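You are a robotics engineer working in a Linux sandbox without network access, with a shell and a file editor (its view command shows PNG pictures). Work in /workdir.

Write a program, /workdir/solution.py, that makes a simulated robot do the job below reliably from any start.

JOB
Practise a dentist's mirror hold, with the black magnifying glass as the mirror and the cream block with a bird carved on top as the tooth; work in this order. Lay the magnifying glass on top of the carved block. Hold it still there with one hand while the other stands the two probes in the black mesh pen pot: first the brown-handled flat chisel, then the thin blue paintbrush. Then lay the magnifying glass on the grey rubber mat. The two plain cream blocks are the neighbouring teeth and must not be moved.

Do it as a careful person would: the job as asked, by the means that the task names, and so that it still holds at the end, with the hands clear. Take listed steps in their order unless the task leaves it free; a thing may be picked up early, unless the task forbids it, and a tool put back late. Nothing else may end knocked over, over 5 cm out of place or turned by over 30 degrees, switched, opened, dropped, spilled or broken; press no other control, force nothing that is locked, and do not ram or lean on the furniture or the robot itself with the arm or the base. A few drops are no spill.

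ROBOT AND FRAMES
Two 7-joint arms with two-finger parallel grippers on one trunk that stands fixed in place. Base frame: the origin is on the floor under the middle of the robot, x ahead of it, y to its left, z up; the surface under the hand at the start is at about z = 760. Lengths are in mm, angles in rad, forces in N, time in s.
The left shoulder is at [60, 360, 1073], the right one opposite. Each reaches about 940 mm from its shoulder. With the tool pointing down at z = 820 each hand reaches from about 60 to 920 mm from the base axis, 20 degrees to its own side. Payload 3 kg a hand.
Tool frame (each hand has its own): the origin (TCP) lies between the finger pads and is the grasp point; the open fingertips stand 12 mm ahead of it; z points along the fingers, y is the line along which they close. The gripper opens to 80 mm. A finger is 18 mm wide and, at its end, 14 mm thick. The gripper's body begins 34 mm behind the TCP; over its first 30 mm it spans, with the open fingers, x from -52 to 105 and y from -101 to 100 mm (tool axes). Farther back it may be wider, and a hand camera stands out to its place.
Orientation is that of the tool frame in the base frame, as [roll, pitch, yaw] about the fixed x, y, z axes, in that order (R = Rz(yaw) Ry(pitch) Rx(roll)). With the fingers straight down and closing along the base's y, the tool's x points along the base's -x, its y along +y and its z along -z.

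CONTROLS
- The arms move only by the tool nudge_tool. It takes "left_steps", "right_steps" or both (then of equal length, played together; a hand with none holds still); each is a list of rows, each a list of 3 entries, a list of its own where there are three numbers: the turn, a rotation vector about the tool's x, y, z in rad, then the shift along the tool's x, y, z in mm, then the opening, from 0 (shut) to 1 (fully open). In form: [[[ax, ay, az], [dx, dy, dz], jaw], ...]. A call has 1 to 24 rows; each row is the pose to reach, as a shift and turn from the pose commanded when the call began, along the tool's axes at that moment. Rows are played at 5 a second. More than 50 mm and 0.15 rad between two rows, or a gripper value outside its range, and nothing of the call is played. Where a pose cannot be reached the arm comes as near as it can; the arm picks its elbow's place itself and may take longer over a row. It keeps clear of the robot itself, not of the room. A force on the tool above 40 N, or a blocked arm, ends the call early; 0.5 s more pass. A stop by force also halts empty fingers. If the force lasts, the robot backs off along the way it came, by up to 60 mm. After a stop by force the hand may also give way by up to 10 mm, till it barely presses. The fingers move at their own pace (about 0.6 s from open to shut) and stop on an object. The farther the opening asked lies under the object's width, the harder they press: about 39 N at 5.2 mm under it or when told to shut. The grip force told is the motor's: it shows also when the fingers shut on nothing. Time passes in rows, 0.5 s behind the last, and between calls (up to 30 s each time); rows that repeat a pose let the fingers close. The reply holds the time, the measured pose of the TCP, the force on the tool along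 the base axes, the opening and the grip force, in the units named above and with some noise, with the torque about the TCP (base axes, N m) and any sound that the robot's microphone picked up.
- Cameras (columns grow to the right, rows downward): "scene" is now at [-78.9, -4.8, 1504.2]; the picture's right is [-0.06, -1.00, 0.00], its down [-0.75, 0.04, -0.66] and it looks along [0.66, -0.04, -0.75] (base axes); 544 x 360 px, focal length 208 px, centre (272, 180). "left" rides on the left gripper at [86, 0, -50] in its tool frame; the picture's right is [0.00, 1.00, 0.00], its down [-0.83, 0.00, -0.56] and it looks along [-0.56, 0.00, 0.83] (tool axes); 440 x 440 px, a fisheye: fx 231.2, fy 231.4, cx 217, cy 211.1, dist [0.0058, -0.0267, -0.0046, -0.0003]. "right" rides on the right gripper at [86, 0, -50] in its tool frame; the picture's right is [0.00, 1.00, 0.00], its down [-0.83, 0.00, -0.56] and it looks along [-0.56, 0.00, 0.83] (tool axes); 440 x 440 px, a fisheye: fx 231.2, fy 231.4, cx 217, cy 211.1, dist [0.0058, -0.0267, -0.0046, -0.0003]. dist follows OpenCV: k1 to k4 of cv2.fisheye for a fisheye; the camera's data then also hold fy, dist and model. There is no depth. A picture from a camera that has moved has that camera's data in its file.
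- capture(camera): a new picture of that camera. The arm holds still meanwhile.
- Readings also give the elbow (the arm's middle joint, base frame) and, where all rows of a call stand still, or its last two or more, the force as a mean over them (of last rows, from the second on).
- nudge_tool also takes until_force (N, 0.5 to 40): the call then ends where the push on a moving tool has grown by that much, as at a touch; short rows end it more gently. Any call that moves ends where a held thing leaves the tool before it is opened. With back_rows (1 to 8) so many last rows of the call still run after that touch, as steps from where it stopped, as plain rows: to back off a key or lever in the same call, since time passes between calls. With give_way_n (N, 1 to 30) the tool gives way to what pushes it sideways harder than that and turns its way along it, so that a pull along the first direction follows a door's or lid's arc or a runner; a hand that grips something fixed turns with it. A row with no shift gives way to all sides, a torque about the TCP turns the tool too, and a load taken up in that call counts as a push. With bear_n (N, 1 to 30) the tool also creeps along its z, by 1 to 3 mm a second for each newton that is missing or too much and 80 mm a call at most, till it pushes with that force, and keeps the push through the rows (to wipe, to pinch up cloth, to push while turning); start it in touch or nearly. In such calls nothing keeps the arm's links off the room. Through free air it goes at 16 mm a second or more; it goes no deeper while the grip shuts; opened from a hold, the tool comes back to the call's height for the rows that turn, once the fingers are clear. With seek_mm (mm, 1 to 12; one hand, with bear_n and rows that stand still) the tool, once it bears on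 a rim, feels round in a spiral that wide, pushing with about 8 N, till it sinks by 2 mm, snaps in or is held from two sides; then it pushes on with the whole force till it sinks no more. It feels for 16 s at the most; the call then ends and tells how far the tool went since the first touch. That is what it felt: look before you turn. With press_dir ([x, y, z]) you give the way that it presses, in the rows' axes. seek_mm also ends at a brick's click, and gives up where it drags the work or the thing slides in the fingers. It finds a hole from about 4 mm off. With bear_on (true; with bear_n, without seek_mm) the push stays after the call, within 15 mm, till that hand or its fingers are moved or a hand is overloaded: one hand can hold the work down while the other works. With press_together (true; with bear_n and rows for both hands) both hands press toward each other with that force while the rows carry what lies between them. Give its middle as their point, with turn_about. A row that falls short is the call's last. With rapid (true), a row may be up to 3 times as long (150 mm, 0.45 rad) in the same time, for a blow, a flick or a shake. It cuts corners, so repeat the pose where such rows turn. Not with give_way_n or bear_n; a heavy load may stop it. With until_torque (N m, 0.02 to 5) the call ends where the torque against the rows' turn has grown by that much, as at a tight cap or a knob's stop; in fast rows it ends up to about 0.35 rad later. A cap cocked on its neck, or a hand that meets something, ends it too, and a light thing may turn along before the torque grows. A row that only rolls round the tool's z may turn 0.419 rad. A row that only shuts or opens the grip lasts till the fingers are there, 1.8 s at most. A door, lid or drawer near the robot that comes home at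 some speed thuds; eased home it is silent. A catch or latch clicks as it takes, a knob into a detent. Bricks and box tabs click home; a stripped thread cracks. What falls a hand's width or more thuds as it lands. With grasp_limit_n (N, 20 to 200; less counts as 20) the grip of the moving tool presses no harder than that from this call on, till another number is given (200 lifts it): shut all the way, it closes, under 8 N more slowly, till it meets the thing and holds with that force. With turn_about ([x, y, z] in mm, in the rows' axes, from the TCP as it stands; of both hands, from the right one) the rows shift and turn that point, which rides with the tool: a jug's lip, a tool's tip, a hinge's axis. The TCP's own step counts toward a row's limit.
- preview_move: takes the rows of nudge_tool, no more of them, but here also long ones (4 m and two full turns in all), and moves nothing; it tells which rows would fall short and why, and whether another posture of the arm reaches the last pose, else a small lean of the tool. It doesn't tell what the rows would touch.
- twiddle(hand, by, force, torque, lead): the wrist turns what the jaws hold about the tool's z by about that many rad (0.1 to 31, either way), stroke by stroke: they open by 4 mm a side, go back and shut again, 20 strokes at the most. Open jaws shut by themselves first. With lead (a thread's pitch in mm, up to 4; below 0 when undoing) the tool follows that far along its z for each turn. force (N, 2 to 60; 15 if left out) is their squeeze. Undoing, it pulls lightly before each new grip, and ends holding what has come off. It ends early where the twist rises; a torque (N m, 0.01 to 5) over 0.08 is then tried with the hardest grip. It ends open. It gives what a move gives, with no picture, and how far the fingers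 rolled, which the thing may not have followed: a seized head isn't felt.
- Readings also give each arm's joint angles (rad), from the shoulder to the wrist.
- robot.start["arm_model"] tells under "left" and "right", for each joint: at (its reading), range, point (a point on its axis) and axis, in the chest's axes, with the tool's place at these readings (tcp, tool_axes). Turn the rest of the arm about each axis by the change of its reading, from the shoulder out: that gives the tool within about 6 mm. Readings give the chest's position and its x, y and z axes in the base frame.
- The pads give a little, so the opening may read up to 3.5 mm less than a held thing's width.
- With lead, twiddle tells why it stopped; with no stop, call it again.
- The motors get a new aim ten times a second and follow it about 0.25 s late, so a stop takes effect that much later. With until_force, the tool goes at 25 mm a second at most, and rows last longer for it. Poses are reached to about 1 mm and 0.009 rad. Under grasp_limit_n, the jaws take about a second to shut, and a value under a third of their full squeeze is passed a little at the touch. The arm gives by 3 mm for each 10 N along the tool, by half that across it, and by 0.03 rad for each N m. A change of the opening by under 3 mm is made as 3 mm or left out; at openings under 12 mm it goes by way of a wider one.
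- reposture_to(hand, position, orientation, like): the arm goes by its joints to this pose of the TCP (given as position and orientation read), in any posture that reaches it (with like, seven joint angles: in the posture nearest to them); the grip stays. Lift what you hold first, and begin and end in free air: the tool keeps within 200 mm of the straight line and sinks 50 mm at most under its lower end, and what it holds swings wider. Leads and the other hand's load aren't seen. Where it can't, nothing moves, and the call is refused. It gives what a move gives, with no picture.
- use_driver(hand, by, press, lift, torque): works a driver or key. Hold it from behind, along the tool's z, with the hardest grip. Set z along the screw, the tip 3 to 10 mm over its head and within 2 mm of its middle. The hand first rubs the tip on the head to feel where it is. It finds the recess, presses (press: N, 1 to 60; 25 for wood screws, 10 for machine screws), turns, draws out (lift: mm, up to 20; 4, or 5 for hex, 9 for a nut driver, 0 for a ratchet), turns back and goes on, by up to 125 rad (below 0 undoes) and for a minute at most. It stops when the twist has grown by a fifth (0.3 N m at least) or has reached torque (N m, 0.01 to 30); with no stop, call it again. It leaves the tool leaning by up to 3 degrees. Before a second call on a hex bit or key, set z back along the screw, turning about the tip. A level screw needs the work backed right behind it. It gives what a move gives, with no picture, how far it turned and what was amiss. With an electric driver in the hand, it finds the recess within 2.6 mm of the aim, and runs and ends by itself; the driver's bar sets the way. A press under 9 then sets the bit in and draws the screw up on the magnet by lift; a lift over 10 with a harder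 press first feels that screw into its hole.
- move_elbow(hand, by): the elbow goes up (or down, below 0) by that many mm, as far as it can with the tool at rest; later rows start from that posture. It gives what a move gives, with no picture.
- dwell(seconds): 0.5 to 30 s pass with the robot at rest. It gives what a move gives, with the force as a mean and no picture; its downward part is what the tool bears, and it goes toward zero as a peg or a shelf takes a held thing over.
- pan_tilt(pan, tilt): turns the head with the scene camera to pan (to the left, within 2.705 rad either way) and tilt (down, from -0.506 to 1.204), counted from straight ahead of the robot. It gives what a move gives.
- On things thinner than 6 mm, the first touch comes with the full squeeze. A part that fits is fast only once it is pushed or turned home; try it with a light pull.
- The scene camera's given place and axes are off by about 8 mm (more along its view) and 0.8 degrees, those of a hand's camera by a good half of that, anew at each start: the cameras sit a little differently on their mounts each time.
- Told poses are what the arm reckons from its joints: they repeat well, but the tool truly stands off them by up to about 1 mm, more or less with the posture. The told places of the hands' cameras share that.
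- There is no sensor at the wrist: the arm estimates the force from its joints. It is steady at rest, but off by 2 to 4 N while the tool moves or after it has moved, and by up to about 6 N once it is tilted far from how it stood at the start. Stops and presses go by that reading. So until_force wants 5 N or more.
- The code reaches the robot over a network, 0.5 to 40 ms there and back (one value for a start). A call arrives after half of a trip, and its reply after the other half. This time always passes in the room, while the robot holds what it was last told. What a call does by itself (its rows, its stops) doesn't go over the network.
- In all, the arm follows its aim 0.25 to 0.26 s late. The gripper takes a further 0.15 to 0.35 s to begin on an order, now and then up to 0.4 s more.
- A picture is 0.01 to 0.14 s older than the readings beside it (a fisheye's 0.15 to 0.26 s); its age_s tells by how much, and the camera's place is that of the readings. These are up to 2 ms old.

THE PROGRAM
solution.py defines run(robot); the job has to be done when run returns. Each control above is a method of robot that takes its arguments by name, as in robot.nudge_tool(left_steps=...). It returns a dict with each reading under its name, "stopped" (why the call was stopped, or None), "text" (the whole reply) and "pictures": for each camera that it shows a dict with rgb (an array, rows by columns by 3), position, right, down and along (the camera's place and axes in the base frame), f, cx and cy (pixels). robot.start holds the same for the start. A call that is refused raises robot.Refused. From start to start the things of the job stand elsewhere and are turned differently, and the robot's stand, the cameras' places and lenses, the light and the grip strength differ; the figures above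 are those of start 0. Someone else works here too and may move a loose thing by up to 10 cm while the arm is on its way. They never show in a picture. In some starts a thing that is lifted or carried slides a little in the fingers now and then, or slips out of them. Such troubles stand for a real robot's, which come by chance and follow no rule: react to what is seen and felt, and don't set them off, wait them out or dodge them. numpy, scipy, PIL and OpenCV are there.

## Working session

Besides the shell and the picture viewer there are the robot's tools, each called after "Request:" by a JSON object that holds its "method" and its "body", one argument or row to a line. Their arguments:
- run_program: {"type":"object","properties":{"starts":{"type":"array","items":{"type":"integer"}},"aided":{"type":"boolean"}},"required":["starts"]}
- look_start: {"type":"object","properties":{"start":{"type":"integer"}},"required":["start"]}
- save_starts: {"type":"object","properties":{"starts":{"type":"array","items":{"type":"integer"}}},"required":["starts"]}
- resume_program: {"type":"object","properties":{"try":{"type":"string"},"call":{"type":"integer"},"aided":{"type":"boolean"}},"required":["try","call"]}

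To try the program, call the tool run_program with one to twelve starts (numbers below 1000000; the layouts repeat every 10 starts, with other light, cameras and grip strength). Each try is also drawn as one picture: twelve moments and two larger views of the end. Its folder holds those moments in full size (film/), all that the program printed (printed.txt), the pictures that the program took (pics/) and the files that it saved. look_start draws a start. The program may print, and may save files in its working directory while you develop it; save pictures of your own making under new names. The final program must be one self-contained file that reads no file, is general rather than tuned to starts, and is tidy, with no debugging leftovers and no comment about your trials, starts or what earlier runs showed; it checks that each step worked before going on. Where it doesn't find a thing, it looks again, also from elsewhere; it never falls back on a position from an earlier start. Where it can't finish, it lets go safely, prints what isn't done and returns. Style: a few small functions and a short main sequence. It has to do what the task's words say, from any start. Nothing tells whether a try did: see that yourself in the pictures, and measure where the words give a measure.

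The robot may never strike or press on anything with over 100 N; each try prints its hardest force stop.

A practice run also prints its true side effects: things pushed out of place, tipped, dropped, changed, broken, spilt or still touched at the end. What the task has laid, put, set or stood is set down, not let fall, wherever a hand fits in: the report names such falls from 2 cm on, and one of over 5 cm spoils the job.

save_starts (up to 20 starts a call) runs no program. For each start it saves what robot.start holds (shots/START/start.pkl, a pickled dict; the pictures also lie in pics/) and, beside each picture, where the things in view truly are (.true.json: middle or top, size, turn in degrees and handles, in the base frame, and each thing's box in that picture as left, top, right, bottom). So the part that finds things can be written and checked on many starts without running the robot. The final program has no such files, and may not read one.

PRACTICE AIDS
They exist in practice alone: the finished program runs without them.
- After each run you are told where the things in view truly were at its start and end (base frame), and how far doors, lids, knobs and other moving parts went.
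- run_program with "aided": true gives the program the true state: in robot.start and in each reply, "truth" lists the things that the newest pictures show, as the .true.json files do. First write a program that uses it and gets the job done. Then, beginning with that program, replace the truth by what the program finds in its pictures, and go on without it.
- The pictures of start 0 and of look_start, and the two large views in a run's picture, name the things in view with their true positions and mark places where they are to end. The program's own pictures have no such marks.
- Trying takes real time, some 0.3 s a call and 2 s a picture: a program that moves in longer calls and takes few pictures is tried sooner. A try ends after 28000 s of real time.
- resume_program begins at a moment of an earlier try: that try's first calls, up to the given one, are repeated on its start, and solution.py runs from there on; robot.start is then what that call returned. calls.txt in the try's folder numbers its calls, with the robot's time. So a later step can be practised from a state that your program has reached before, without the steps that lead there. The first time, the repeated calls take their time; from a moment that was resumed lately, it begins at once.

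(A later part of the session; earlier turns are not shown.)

View /workdir/v/scenes0.png

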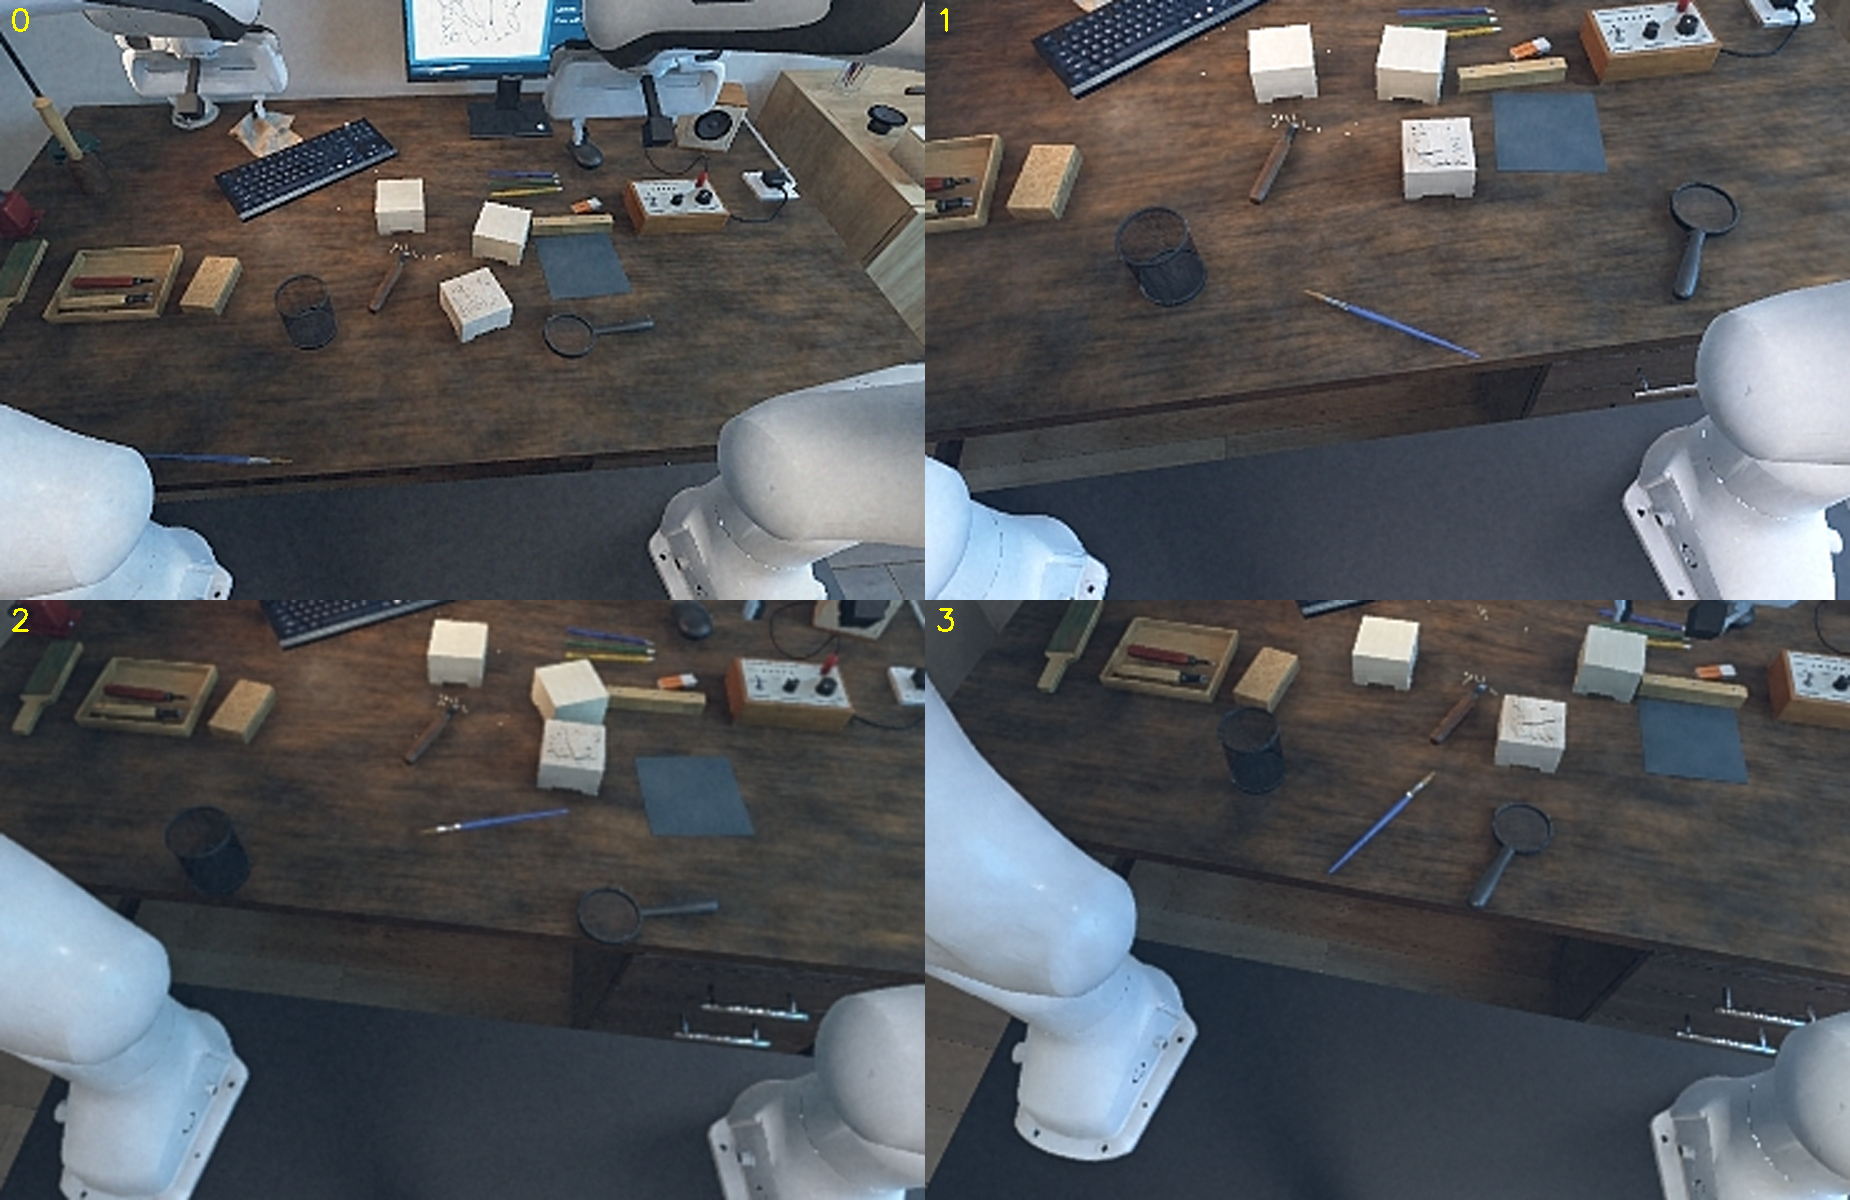

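View /workdir/v/scenes1.png

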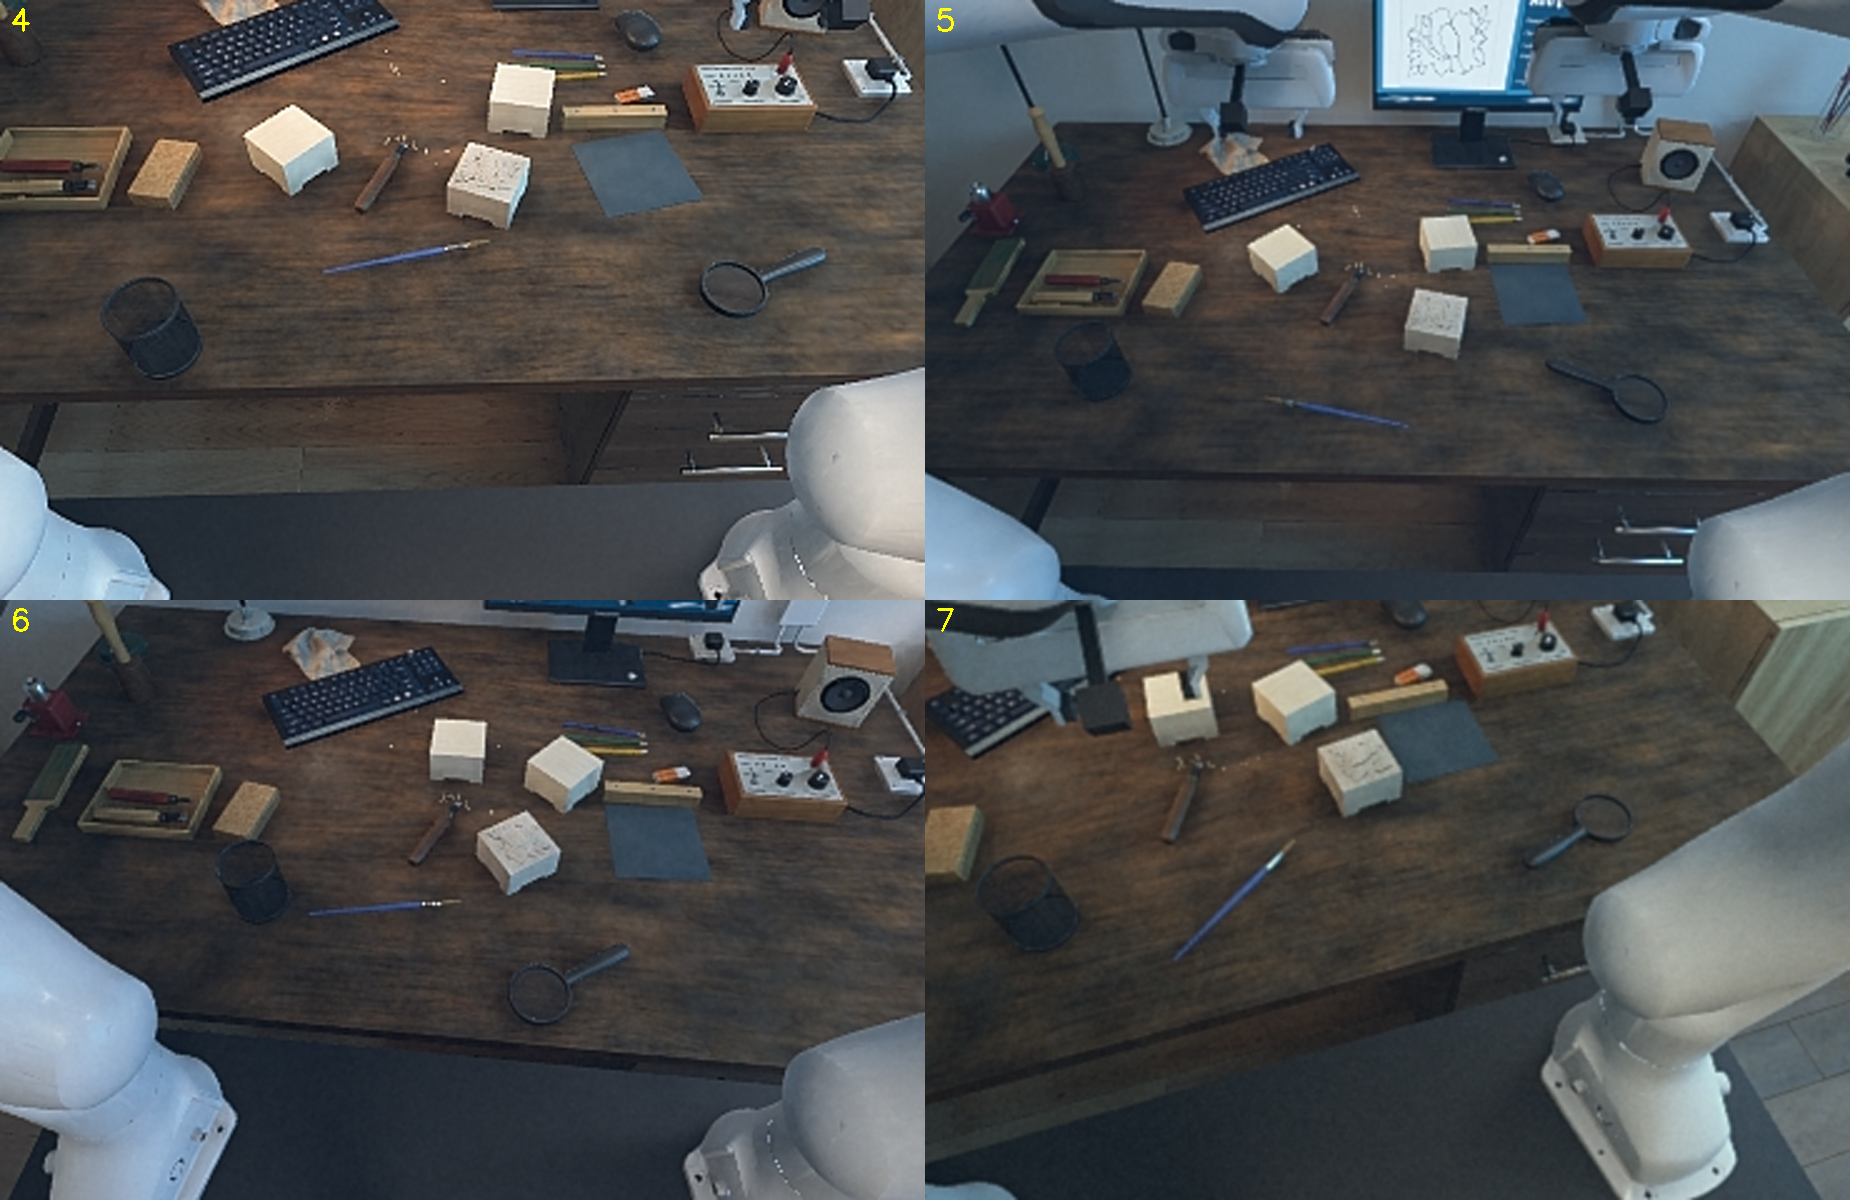

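View /workdir/v/scenes2.png

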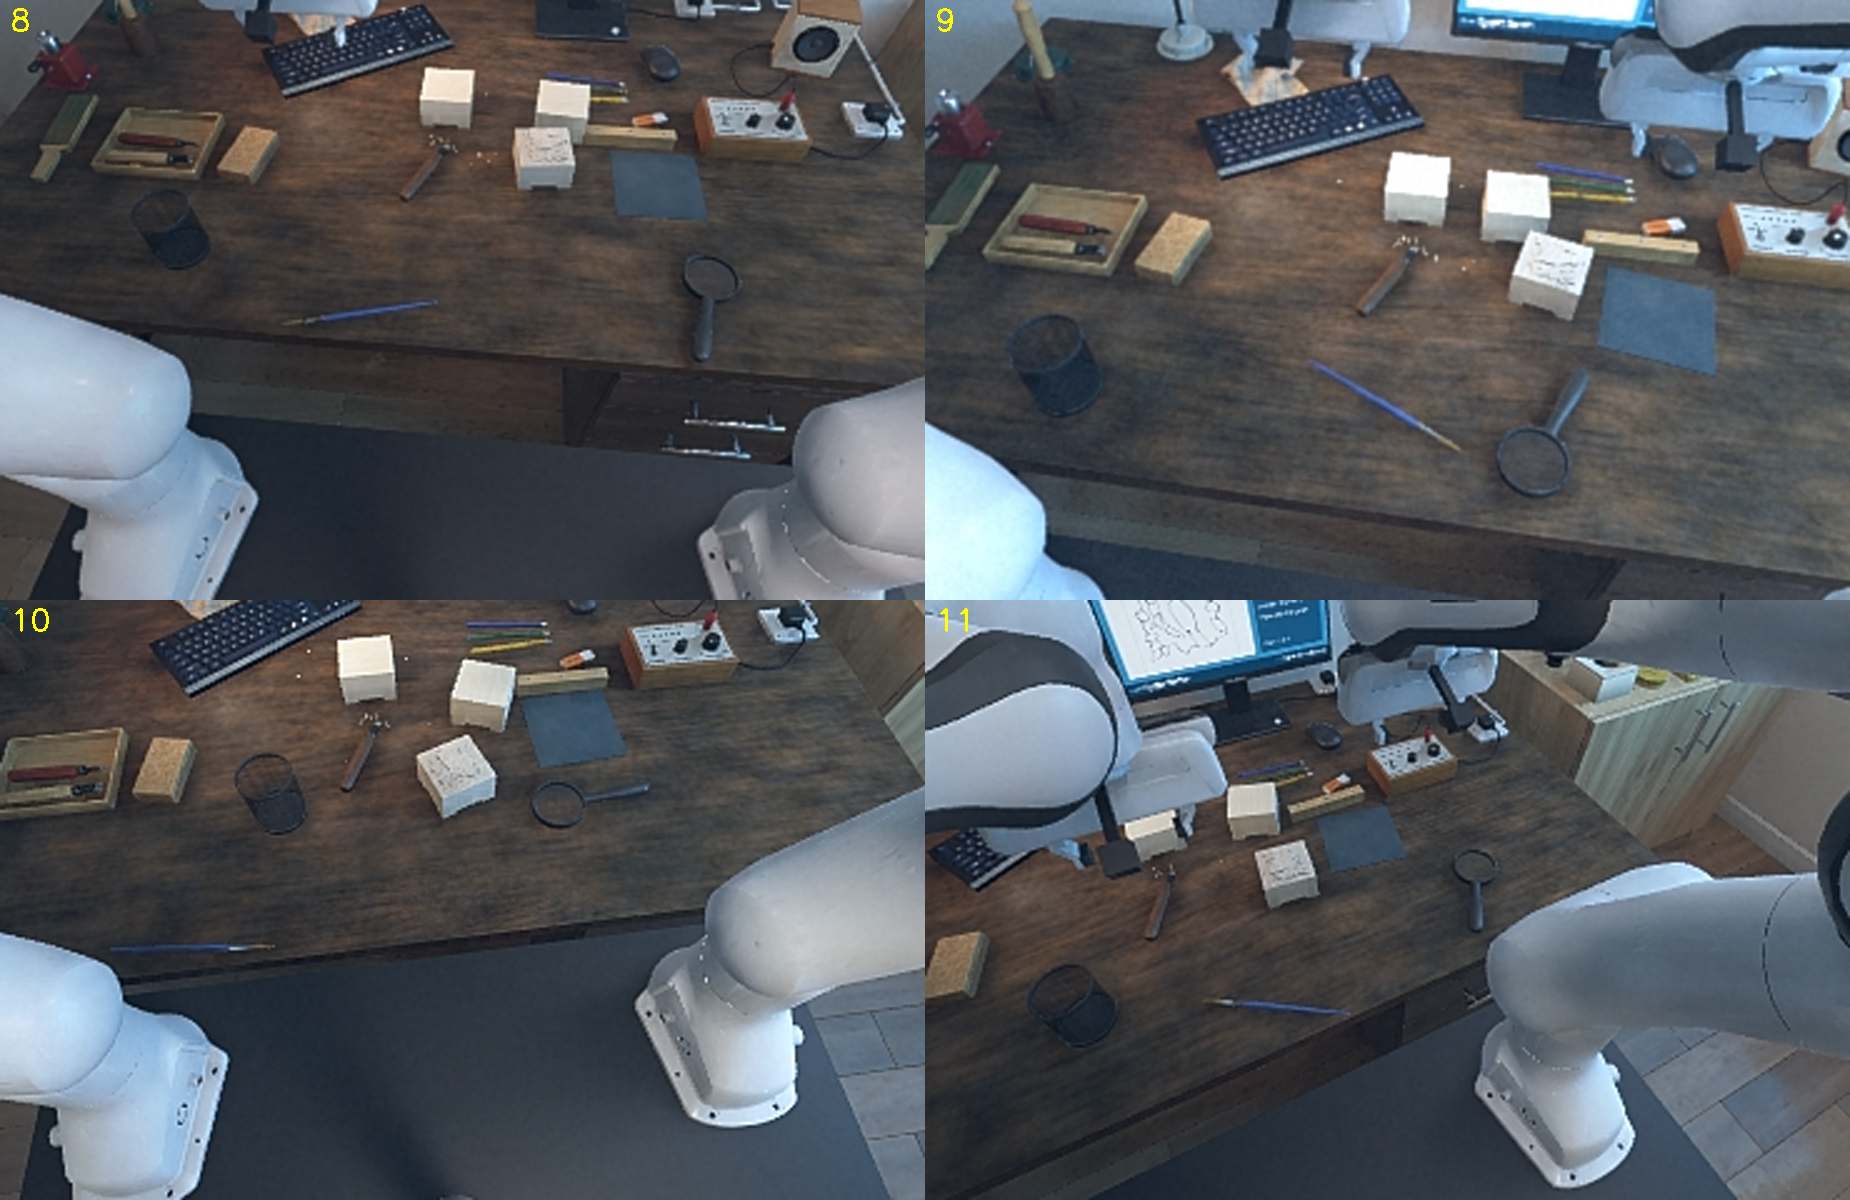

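```bash
cd /workdir; cat > t3.py <<'E'
import pickle, json, numpy as np, cv2
ims=[]
for i in [0,1,5,7]:
    s=pickle.load(open(f'shots/{i}/start.pkl','rb'))
    row=[]
    for c in ['left','right']:
        im=s['pictures'][c]['rgb'][::-1,::-1,::-1]
        im=cv2.resize(im,None,fx=2,fy=2,interpolation=cv2.INTER_CUBIC)[280:]
        cv2.putText(im,str(i),(10,30),0,1,(0,255,255),2)
        row.append(im)
    ims.append(np.hstack(row))
cv2.imwrite('v/hands0.png',np.vstack(ims[:2]))
cv2.imwrite('v/hands1.png',np.vstack(ims[2:]))
E
python3 t3.py
```

```text
(no output)
```

View /workdir/v/hands0.png

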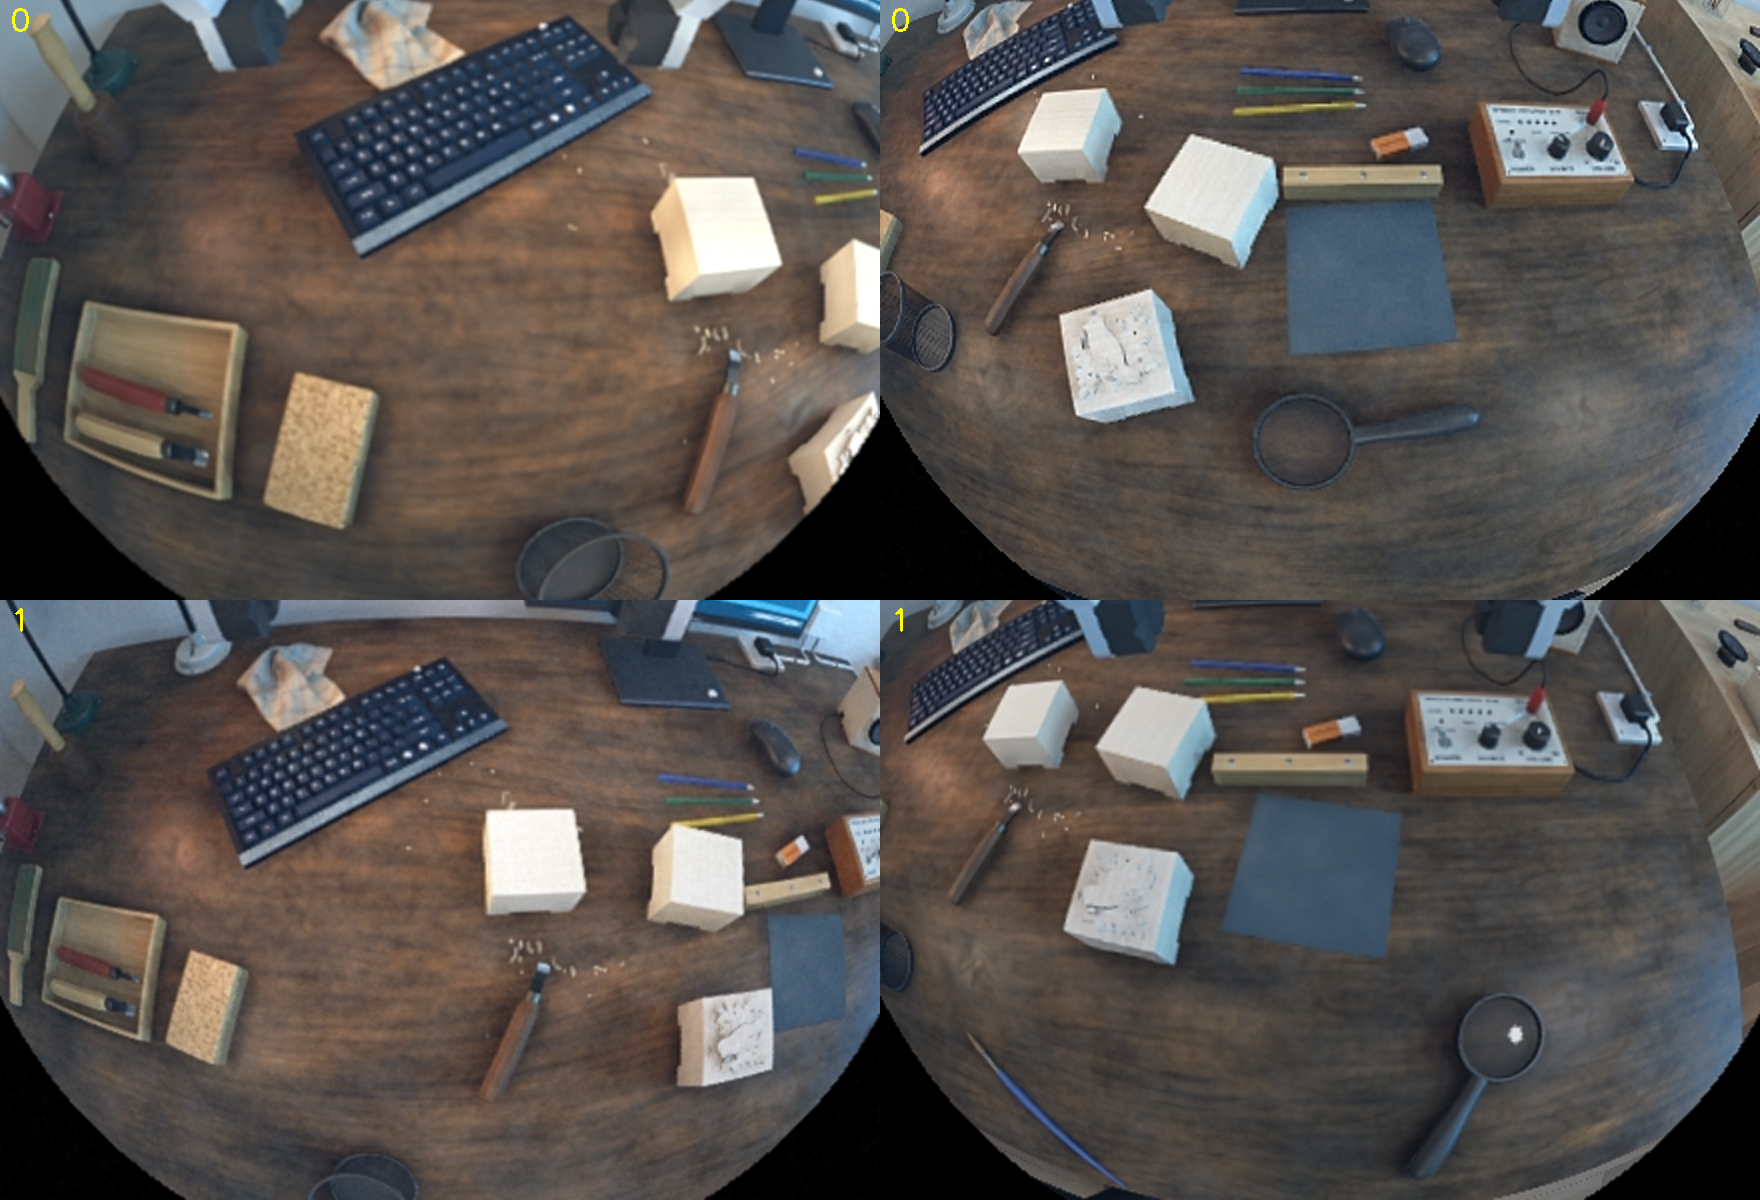

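```bash
cd /workdir; mkdir -p dev; cat > dev/base0.py <<'E'
import time
import numpy as np, cv2
from scipy.spatial.transform import Rotation as Rot

def mk(p, R):
    T = np.eye(4); T[:3,:3] = R; T[:3,3] = p; return T

def down(p, heading=0.0, lean=0.0):
    """heading: where the camera looks; lean>0: fingers point toward heading"""
    R = Rot.from_euler('z', heading).as_matrix() @ Rot.from_euler('y', -lean).as_matrix() @ np.diag([-1.,1,-1])
    return mk(p, R)

class Dev:
    def __init__(s, robot):
        s.r = robot; s.last = robot.start; s.jaw = {'left':1.0,'right':1.0}
    def pose(s, h):
        return mk(s.last[h+'_position'], Rot.from_euler('xyz', s.last[h+'_orientation']).as_matrix())
    def rows(s, h, T, step=40, turn=0.13, n=None):
        D = np.linalg.inv(s.pose(h)) @ T
        rv = Rot.from_matrix(D[:3,:3]).as_rotvec()
        n = n or int(max(1, np.ceil(np.linalg.norm(D[:3,3])/step), np.ceil(np.linalg.norm(rv)/turn)))
        return [[(rv*k/n).tolist(), (D[:3,3]*k/n).tolist(), s.jaw[h]] for k in range(1,n+1)]
    def go(s, h, T, step=40, turn=0.13, verbose=False, **kw):
        while True:
            rows = s.rows(h, T, step, turn)
            t=time.time()
            s.last = s.r.nudge_tool(**{h+'_steps': rows[:24]}, **kw)
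            if verbose: print('TOOK',time.time()-t, s.last['text'], list(s.last['pictures']))
            if s.last['stopped']: print('stopped', s.last['stopped'])
            if len(rows) <= 24 or s.last['stopped']: return s.last
    def grip(s, h, jaw, **kw):
        s.jaw[h] = jaw
        s.last = s.r.nudge_tool(**{h+'_steps': [[[0,0,0],[0,0,0],jaw]]*2}, **kw)
        return s.last
    def cap(s, c):
        r = s.r.capture(camera=c)
        return r
def thing(reply, name):
    return [t for t in reply['truth'] if t['name']==name]
E
cat dev/base0.py > solution.py; cat >> solution.py <<'E'
def run(robot):
    d = Dev(robot)
    tr = robot.start['truth']
    print(type(tr), str(tr)[:600])
    d.go('left', down([380,200,1100],0), verbose=True)
    t=time.time(); r=d.cap('left'); print(time.time()-t, r.keys(), r['text'])
    d.go('right', down([380,-250,1100],0))
    r=d.cap('right')
    print(robot.preview_move(left_steps=[[[0,0,0],[-800,0,0],1.0]])['text'])
    print(robot.preview_move(left_steps=[[[0,0,0],[-100,0,0],1.0],[[0,0,1.5],[-100,0,0],1.0],[[0,0,-2.8],[-100,0,0],1.0]]))
    # look at the right hand from the side with the left camera
    d.go('right', down([450,-120,1000],0))
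    d.go('left', down([450,130,1050],-np.pi/2, 0.9), verbose=True)
    d.cap('left')
    d.cap('scene')
    d.go('right', down([450,-120,1000],np.pi/2))
    d.cap('left')
    d.go('left', down([450,200,1050],0))
    d.go('right', down([384,-400,900],np.pi/2))
    d.cap('right')
    d.go('left', down([480,85,900],np.radians(-25)))
    d.cap('left')
    d.go('left', down([420,200,980],np.radians(-25)))
    d.cap('left')
    d.go('left', down([300,317,900],np.radians(0)), verbose=True)
    d.cap('left')
E
```

```text
(no output)
```

Request:
{"method": "run_program", "body": {
  "starts": [0],
  "aided": true
}}

```text
start 0: the program ran to its end; ended at 25 s after 21 calls; force stops 0; side effects: none; picture: runs/002_start0/film.png
truly, at the start (base frame, mm): magnifying glass middle [379.0, -279.0, 769.0], turned 96.0 degrees; carved bird block middle [433.0, -74.0, 791.0], turned -70.0 degrees; flat chisel middle [509.0, 71.0, 771.0], turned -25.0 degrees; pen pot middle [419.0, 201.0, 809.0], turned -170.0 degrees; art brush middle [210.0, 317.0, 765.0], turned -97.0 degrees; rubber carving mat middle [530.0, -285.0, 761.0], turned -87.0 degrees; plain basswood block middle [680.0, 50.0, 791.0], turned -90.0 degrees; plain basswood block middle [592.0, -141.0, 791.0], turned -21.0 degrees; sanding block middle [515.0, 385.0, 775.0], turned -10.0 degrees; control key middle [715.0, 362.0, 776.0], slid to -0.0 (shut 0.0, open 3.0); function key middle [727.0, 342.0, 776.0], slid to -0.0 (shut 0.0, open 3.0); alt key middle [740.0, 322.0, 776.0], slid to -0.0 (shut 0.0, open 3.0); shift key middle [736.0, 364.0, 778.0], slid to -0.0 (shut 0.0, open 3.0); letter z key middle [752.0, 338.0, 778.0], slid to -0.0 (shut 0.0, open 3.0); letter x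 key middle [763.0, 322.0, 778.0], slid to -0.0 (shut 0.0, open 3.0); caps lock key middle [749.0, 378.0, 779.0], slid to -0.0 (shut 0.0, open 3.0)
truly, at the end (base frame, mm): magnifying glass middle [379.0, -279.0, 769.0], turned 96.0 degrees; carved bird block middle [433.0, -74.0, 791.0], turned -70.0 degrees; flat chisel middle [509.0, 71.0, 771.0], turned -25.0 degrees; pen pot middle [419.0, 201.0, 809.0], turned -170.0 degrees; art brush middle [210.0, 317.0, 765.0], turned -97.0 degrees; rubber carving mat middle [530.0, -285.0, 761.0], turned -87.0 degrees; plain basswood block middle [680.0, 50.0, 791.0], turned -90.0 degrees; plain basswood block middle [592.0, -141.0, 791.0], turned -21.0 degrees; sanding block middle [515.0, 385.0, 775.0], turned -10.0 degrees; amplifier power switch middle [629.0, -439.0, 823.0], turned to -22.0 degrees (shut -22.0, open 22.0); source knob middle [632.0, -489.0, 822.0], turned to 0.0 degrees (shut 0.0, open 70.0); amplifier middle [650.0, -500.0, 787.0], turned -90.0 degrees; wide gouge middle [490.0, 555.0, 776.0], turned -88.0 degrees; eraser middle [680.0, -330.0, 766.0], turned -70.0 degrees; narrow gouge middle [532.0, 555.0, 776.0], turned -92.0 degrees; tool tray middle [535.0, 555.0, 771.0], turned -90.0 degrees
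truly, parts that move: control key slides from 0 (shut) to 3 (open) mm: -0 at the start, -0 to -0 on the way, -0 at the end; function key slides from 0 (shut) to 3 (open) mm: -0 at the start, -0 to -0 on the way, -0 at the end; alt key slides from 0 (shut) to 3 (open) mm: -0 at the start, -0 to -0 on the way, -0 at the end; shift key slides from 0 (shut) to 3 (open) mm: -0 at the start, -0 to -0 on the way, -0 at the end; letter z key slides from 0 (shut) to 3 (open) mm: -0 at the start, -0 to -0 on the way, -0 at the end; letter x key slides from 0 (shut) to 3 (open) mm: -0 at the start, -0 to -0 on the way, -0 at the end; caps lock key slides from 0 (shut) to 3 (open) mm: -0 at the start, -0 to -0 on the way, -0 at the end; source knob turns from 0 (shut) to 70 (open) degrees: 0 at the start, 0 to 0 on the way, 0 at the end
, 90.0, 62.0], 'yaw': -21.0, 'tilt': 0, 'foot_top_z': [760.0, 822.0]}, {'name': 'sanding block', 'centre': [515.0, 385.0, 775.0], 'size': [110.0, 62.0, 30.0], 'yaw': -10.0, 'tilt': 0, 'foot_top_z': [760.0, 790.0]}, {'name': 'amplifier power switch', 'centre': [629.0, -439.0, 823.0], 'handles': [[629.0, -436.0, 830.0]], 'moves': 'turns', 'axis': [1.0, 0.0, 0.0], 'pivot': [629.0, -443.0, 813.0], 'now': -22.0, 'shut_open': [-22.0, 22.0]}, {'name': 'source knob', 'centre': [632.0, -489.0, 822.0], 'handles': [[632.0, -489.0, 824.0]], 'moves': 'turns', 'axis': [0.0, 0.0, -1.0], 'pivot': [632.0, -489.0, 813.0], 'now': 0.0, 'shut_open': [0.0, 70.0]}], 'pictures': {}}
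TOOK 2.955655336380005 time: 9.3
left_position: [449.0, 130.3, 1050.2]
left_orientation: [3.14, 0.897, 1.571]
left_ft_force: [-3.0, -1.6, 1.2]
left_ft_torque: [0.18, -0.11, 0.34]
left_gripper_width: 79.9
left_grasp_force: 0.0
left_joint angles: [1.213, -0.518, -0.862, 2.649, 0.791, 0.642, -1.817]
left_elbow: [80.0, 484.9, 1374.0]
right_position: [449.0, -119.9, 1000.6]
right_orientation: [3.141, 0.0, -3.141]
right_ft_force: [-0.3, 1.1, 0.9]
right_ft_torque: [-0.15, 0.12, -0.17]
right_gripper_width: 79.9
right_grasp_force: 0.0
right_joint angles: [0.237, -0.185, 0.314, 2.466, 0.075, 0.853, 0.496]
right_elbow: [72.1, -331.0, 1398.0]
left joints allow a turn about the tool's z of: [3.142, -4.014]
chest position: [0.1, -0.1, 1073.0]
chest axes: [[1.0, 0.0, 0.0], [0.0, 1.0, 0.0], [0.0, 0.0, 1.0]]
head pan, tilt: [-0.056, 0.848] []
TOOK 2.75441575050354 time: 24.6
left_position: [311.1, 306.0, 909.4]
left_orientation: [3.136, 0.0, 3.098]
left_ft_force: [0.4, -0.8, -1.1]
left_ft_torque: [0.15, -0.09, 0.11]
left_gripper_width: 79.9
left_grasp_force: 0.0
left_joint angles: [-0.726, -1.436, 1.319, 3.035, 1.302, 1.461, -0.667]
left_elbow: [-118.9, 94.0, 1136.1]
left hand out of reach, approached as far as the arm can: row 5 (row 5: the arm would meet the robot's body; short by 19.0 mm and 0.052 rad)
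right_position: [383.0, -399.8, 899.4]
right_orientation: [3.14, -0.002, -1.574]
right_ft_force: [1.0, 0.5, 0.2]
right_ft_torque: [-0.02, 0.23, -0.03]
right_gripper_width: 79.9
right_grasp_force: 0.0
right_joint angles: [0.058, -0.339, -0.218, 2.951, -0.148, 0.525, -1.588]
right_elbow: [32.0, -379.0, 1397.9]
left joints allow a turn about the tool's z of: [2.967, -2.443]
chest position: [0.2, 0.0, 1073.0]
chest axes: [[1.0, 0.0, -0.0001], [0.0, 1.0, -0.0001], [0.0001, 0.0001, 1.0]]
head pan, tilt: [-0.056, 0.848] []
```

```bash
cd /workdir; ls -R runs/002_start0; cat runs/002_start0/calls.txt | cut -c1-200; grep -v "^right_\|^chest\|^head" runs/002_start0/printed.txt | cut -c1-700 | head -70
```

```text
runs/002_start0:
calls.txt
film
film.png
pics
printed.txt
solution.py

runs/002_start0/film:
00_0s.png
01_0s.png
02_5s.png
03_5s.png
04_9s.png
05_9s.png
06_16s.png
07_16s.png
08_21s.png
09_21s.png
10_25s.png
11_25s.png

runs/002_start0/pics:
000_left.json
000_left.png
000_right.json
000_right.png
000_scene.json
000_scene.png
002_left.json
002_left.png
004_right.json
004_right.png
010_left.json
010_left.png
011_scene.json
011_scene.png
013_left.json
013_left.png
017_right.json
017_right.png
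019_left.json
019_left.png
022_left.json
022_left.png
024_left.json
024_left.png
1 2.7 s nudge_tool
2 2.7 s capture
3 3.6 s nudge_tool
4 3.7 s capture
5 3.7 s preview_move
6 3.7 s preview_move
7 5.2 s nudge_tool
8 9.3 s nudge_tool
9 9.3 s capture
10 9.3 s capture
11 12.5 s nudge_tool
12 12.5 s capture
13 15.8 s nudge_tool
14 17.9 s nudge_tool
15 17.9 s capture
16 19.6 s nudge_tool
17 19.6 s capture
18 21.0 s nudge_tool
19 21.0 s capture
20 24.6 s nudge_tool
21 24.6 s capture
<class 'list'> [{'name': 'magnifying glass', 'centre': [379.0, -279.0, 769.0], 'size': [190.0, 83.0, 18.0], 'yaw': 96.0, 'tilt': 0, 'foot_top_z': [760.0, 778.0], 'handles': [[384.0, -326.0, 769.0]]}, {'name': 'carved bird block', 'centre': [433.0, -74.0, 791.0], 'size': [90.0, 90.0, 62.0], 'yaw': -70.0, 'tilt': 0, 'foot_top_z': [760.0, 822.0]}, {'name': 'flat chisel', 'centre': [509.0, 71.0, 771.0], 'size': [150.0, 21.0, 21.0], 'yaw': -25.0, 'tilt': 0, 'foot_top_z': [760.0, 781.0]}, {'name': 'pen pot', 'centre': [419.0, 201.0, 809.0], 'size': [80.0, 80.0, 98.0], 'yaw': -170.0, 'tilt': 0, 'foot_top_z': [760.0
TOOK 1.739161729812622 time: 2.7
left_position: [380.5, 199.7, 1099.7]
left_orientation: [3.142, 0.0, -3.141]
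left_ft_force: [-0.4, -0.1, -1.8]
left_ft_torque: [0.04, 0.1, 0.14]
left_gripper_width: 79.9
left_grasp_force: 0.0
left_joint angles: [0.232, -0.632, 0.204, 2.581, 0.129, 1.185, 0.349]
left_elbow: [-62.1, 371.8, 1376.1]
left joints allow a turn about the tool's z of: [5.061, -2.618]
0.5419251918792725 dict_keys(['stopped', 'text', 'taken', 'truth', 'pictures']) taken
left hand would fall short: row 1 (row 1: the arm is stretched; short by 369.0 mm and 0.0 rad; no clear posture reaches the last pose from here)
{'stopped': None, 'text': 'left hand would fall short: row 3 (row 3: joint 2, 7 at its end (1 is at the shoulder); short by 2.0 mm and 0.105 rad; another posture of the arm reaches the last pose)', 'left hand would fall short': 'row 3 (row 3: joint 2, 7 at its end (1 is at the shoulder); short by 2.0 mm and 0.105 rad; another posture of the arm reaches the last pose)', 'truth': [{'name': 'magnifying glass', 'centre': [379.0, -279.0, 769.0], 'size': [190.0, 83.0, 18.0], 'yaw': 96.0, 'tilt': 0, 'foot_top_z': [760.0, 778.0], 'handles': [[384.0, -326.0, 769.0]]}, {'name': 'carved bird block', 'centre': [433.0, -74.0, 791.0], 'size': [90.0, 90.0, 62.0], 'yaw': -70.0, 'tilt': 0, 'foot_top_z': [760
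TOOK 2.955655336380005 time: 9.3
left_position: [449.0, 130.3, 1050.2]
left_orientation: [3.14, 0.897, 1.571]
left_ft_force: [-3.0, -1.6, 1.2]
left_ft_torque: [0.18, -0.11, 0.34]
left_gripper_width: 79.9
left_grasp_force: 0.0
left_joint angles: [1.213, -0.518, -0.862, 2.649, 0.791, 0.642, -1.817]
left_elbow: [80.0, 484.9, 1374.0]
left joints allow a turn about the tool's z of: [3.142, -4.014]
TOOK 2.75441575050354 time: 24.6
left_position: [311.1, 306.0, 909.4]
left_orientation: [3.136, 0.0, 3.098]
left_ft_force: [0.4, -0.8, -1.1]
left_ft_torque: [0.15, -0.09, 0.11]
left_gripper_width: 79.9
left_grasp_force: 0.0
left_joint angles: [-0.726, -1.436, 1.319, 3.035, 1.302, 1.461, -0.667]
left_elbow: [-118.9, 94.0, 1136.1]
left hand out of reach, approached as far as the arm can: row 5 (row 5: the arm would meet the robot's body; short by 19.0 mm and 0.052 rad)
left joints allow a turn about the tool's z of: [2.967, -2.443]
```

View /workdir/runs/002_start0/film.png

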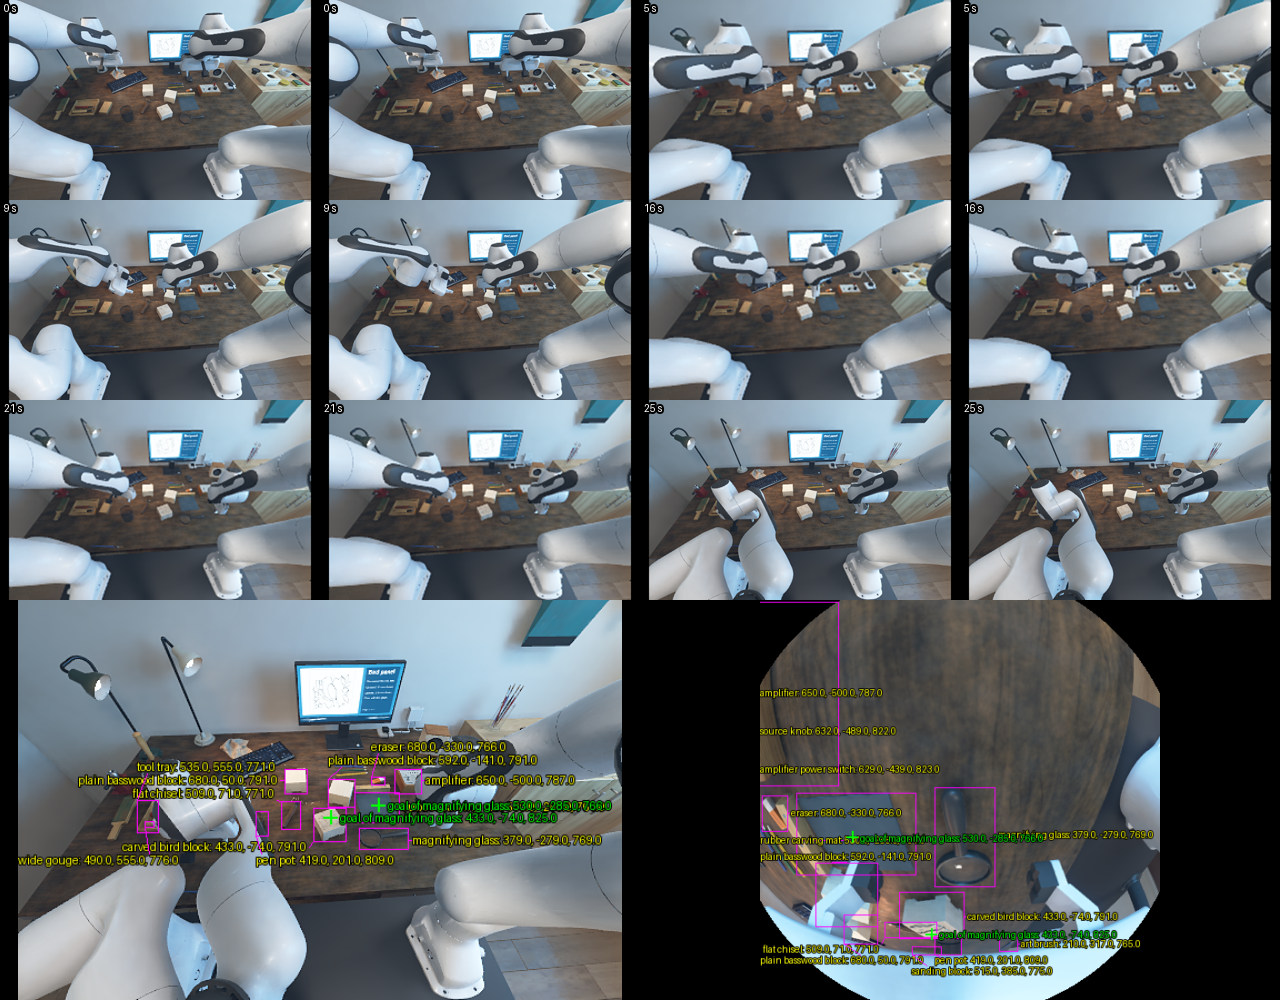

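```bash
cd /workdir; cat > dev/mont.py <<'E'
import sys, cv2, numpy as np
def mont(paths, out, cols=3, scale=1.5, flip=True):
    ims=[]
    for p in paths:
        im=cv2.imread(p) if isinstance(p,str) else p
        if flip and im.shape[0]==440 and im.shape[1]==440: im=im[::-1,::-1]
        im=cv2.resize(im,None,fx=scale,fy=scale,interpolation=cv2.INTER_CUBIC)
        if isinstance(p,str): cv2.putText(im,p.split('/')[-1],(5,20),0,.6,(0,255,255),1)
        ims.append(im)
    H=max(i.shape[0] for i in ims);W=max(i.shape[1] for i in ims)
    rows=(len(ims)+cols-1)//cols
    M=np.zeros((rows*H,cols*W,3),np.uint8)
    for k,i in enumerate(ims): M[k//cols*H:k//cols*H+i.shape[0],k%cols*W:k%cols*W+i.shape[1]]=i
    cv2.imwrite(out,M)
if __name__=='__main__':
    mont(sys.argv[4:],sys.argv[1],int(sys.argv[2]),float(sys.argv[3]))
E
P=runs/002_start0/pics; python3 dev/mont.py v/a.png 3 1.4 $P/010_left.png $P/013_left.png $P/017_right.png $P/019_left.png $P/022_left.png $P/002_left.png
```

```text
(no output)
```

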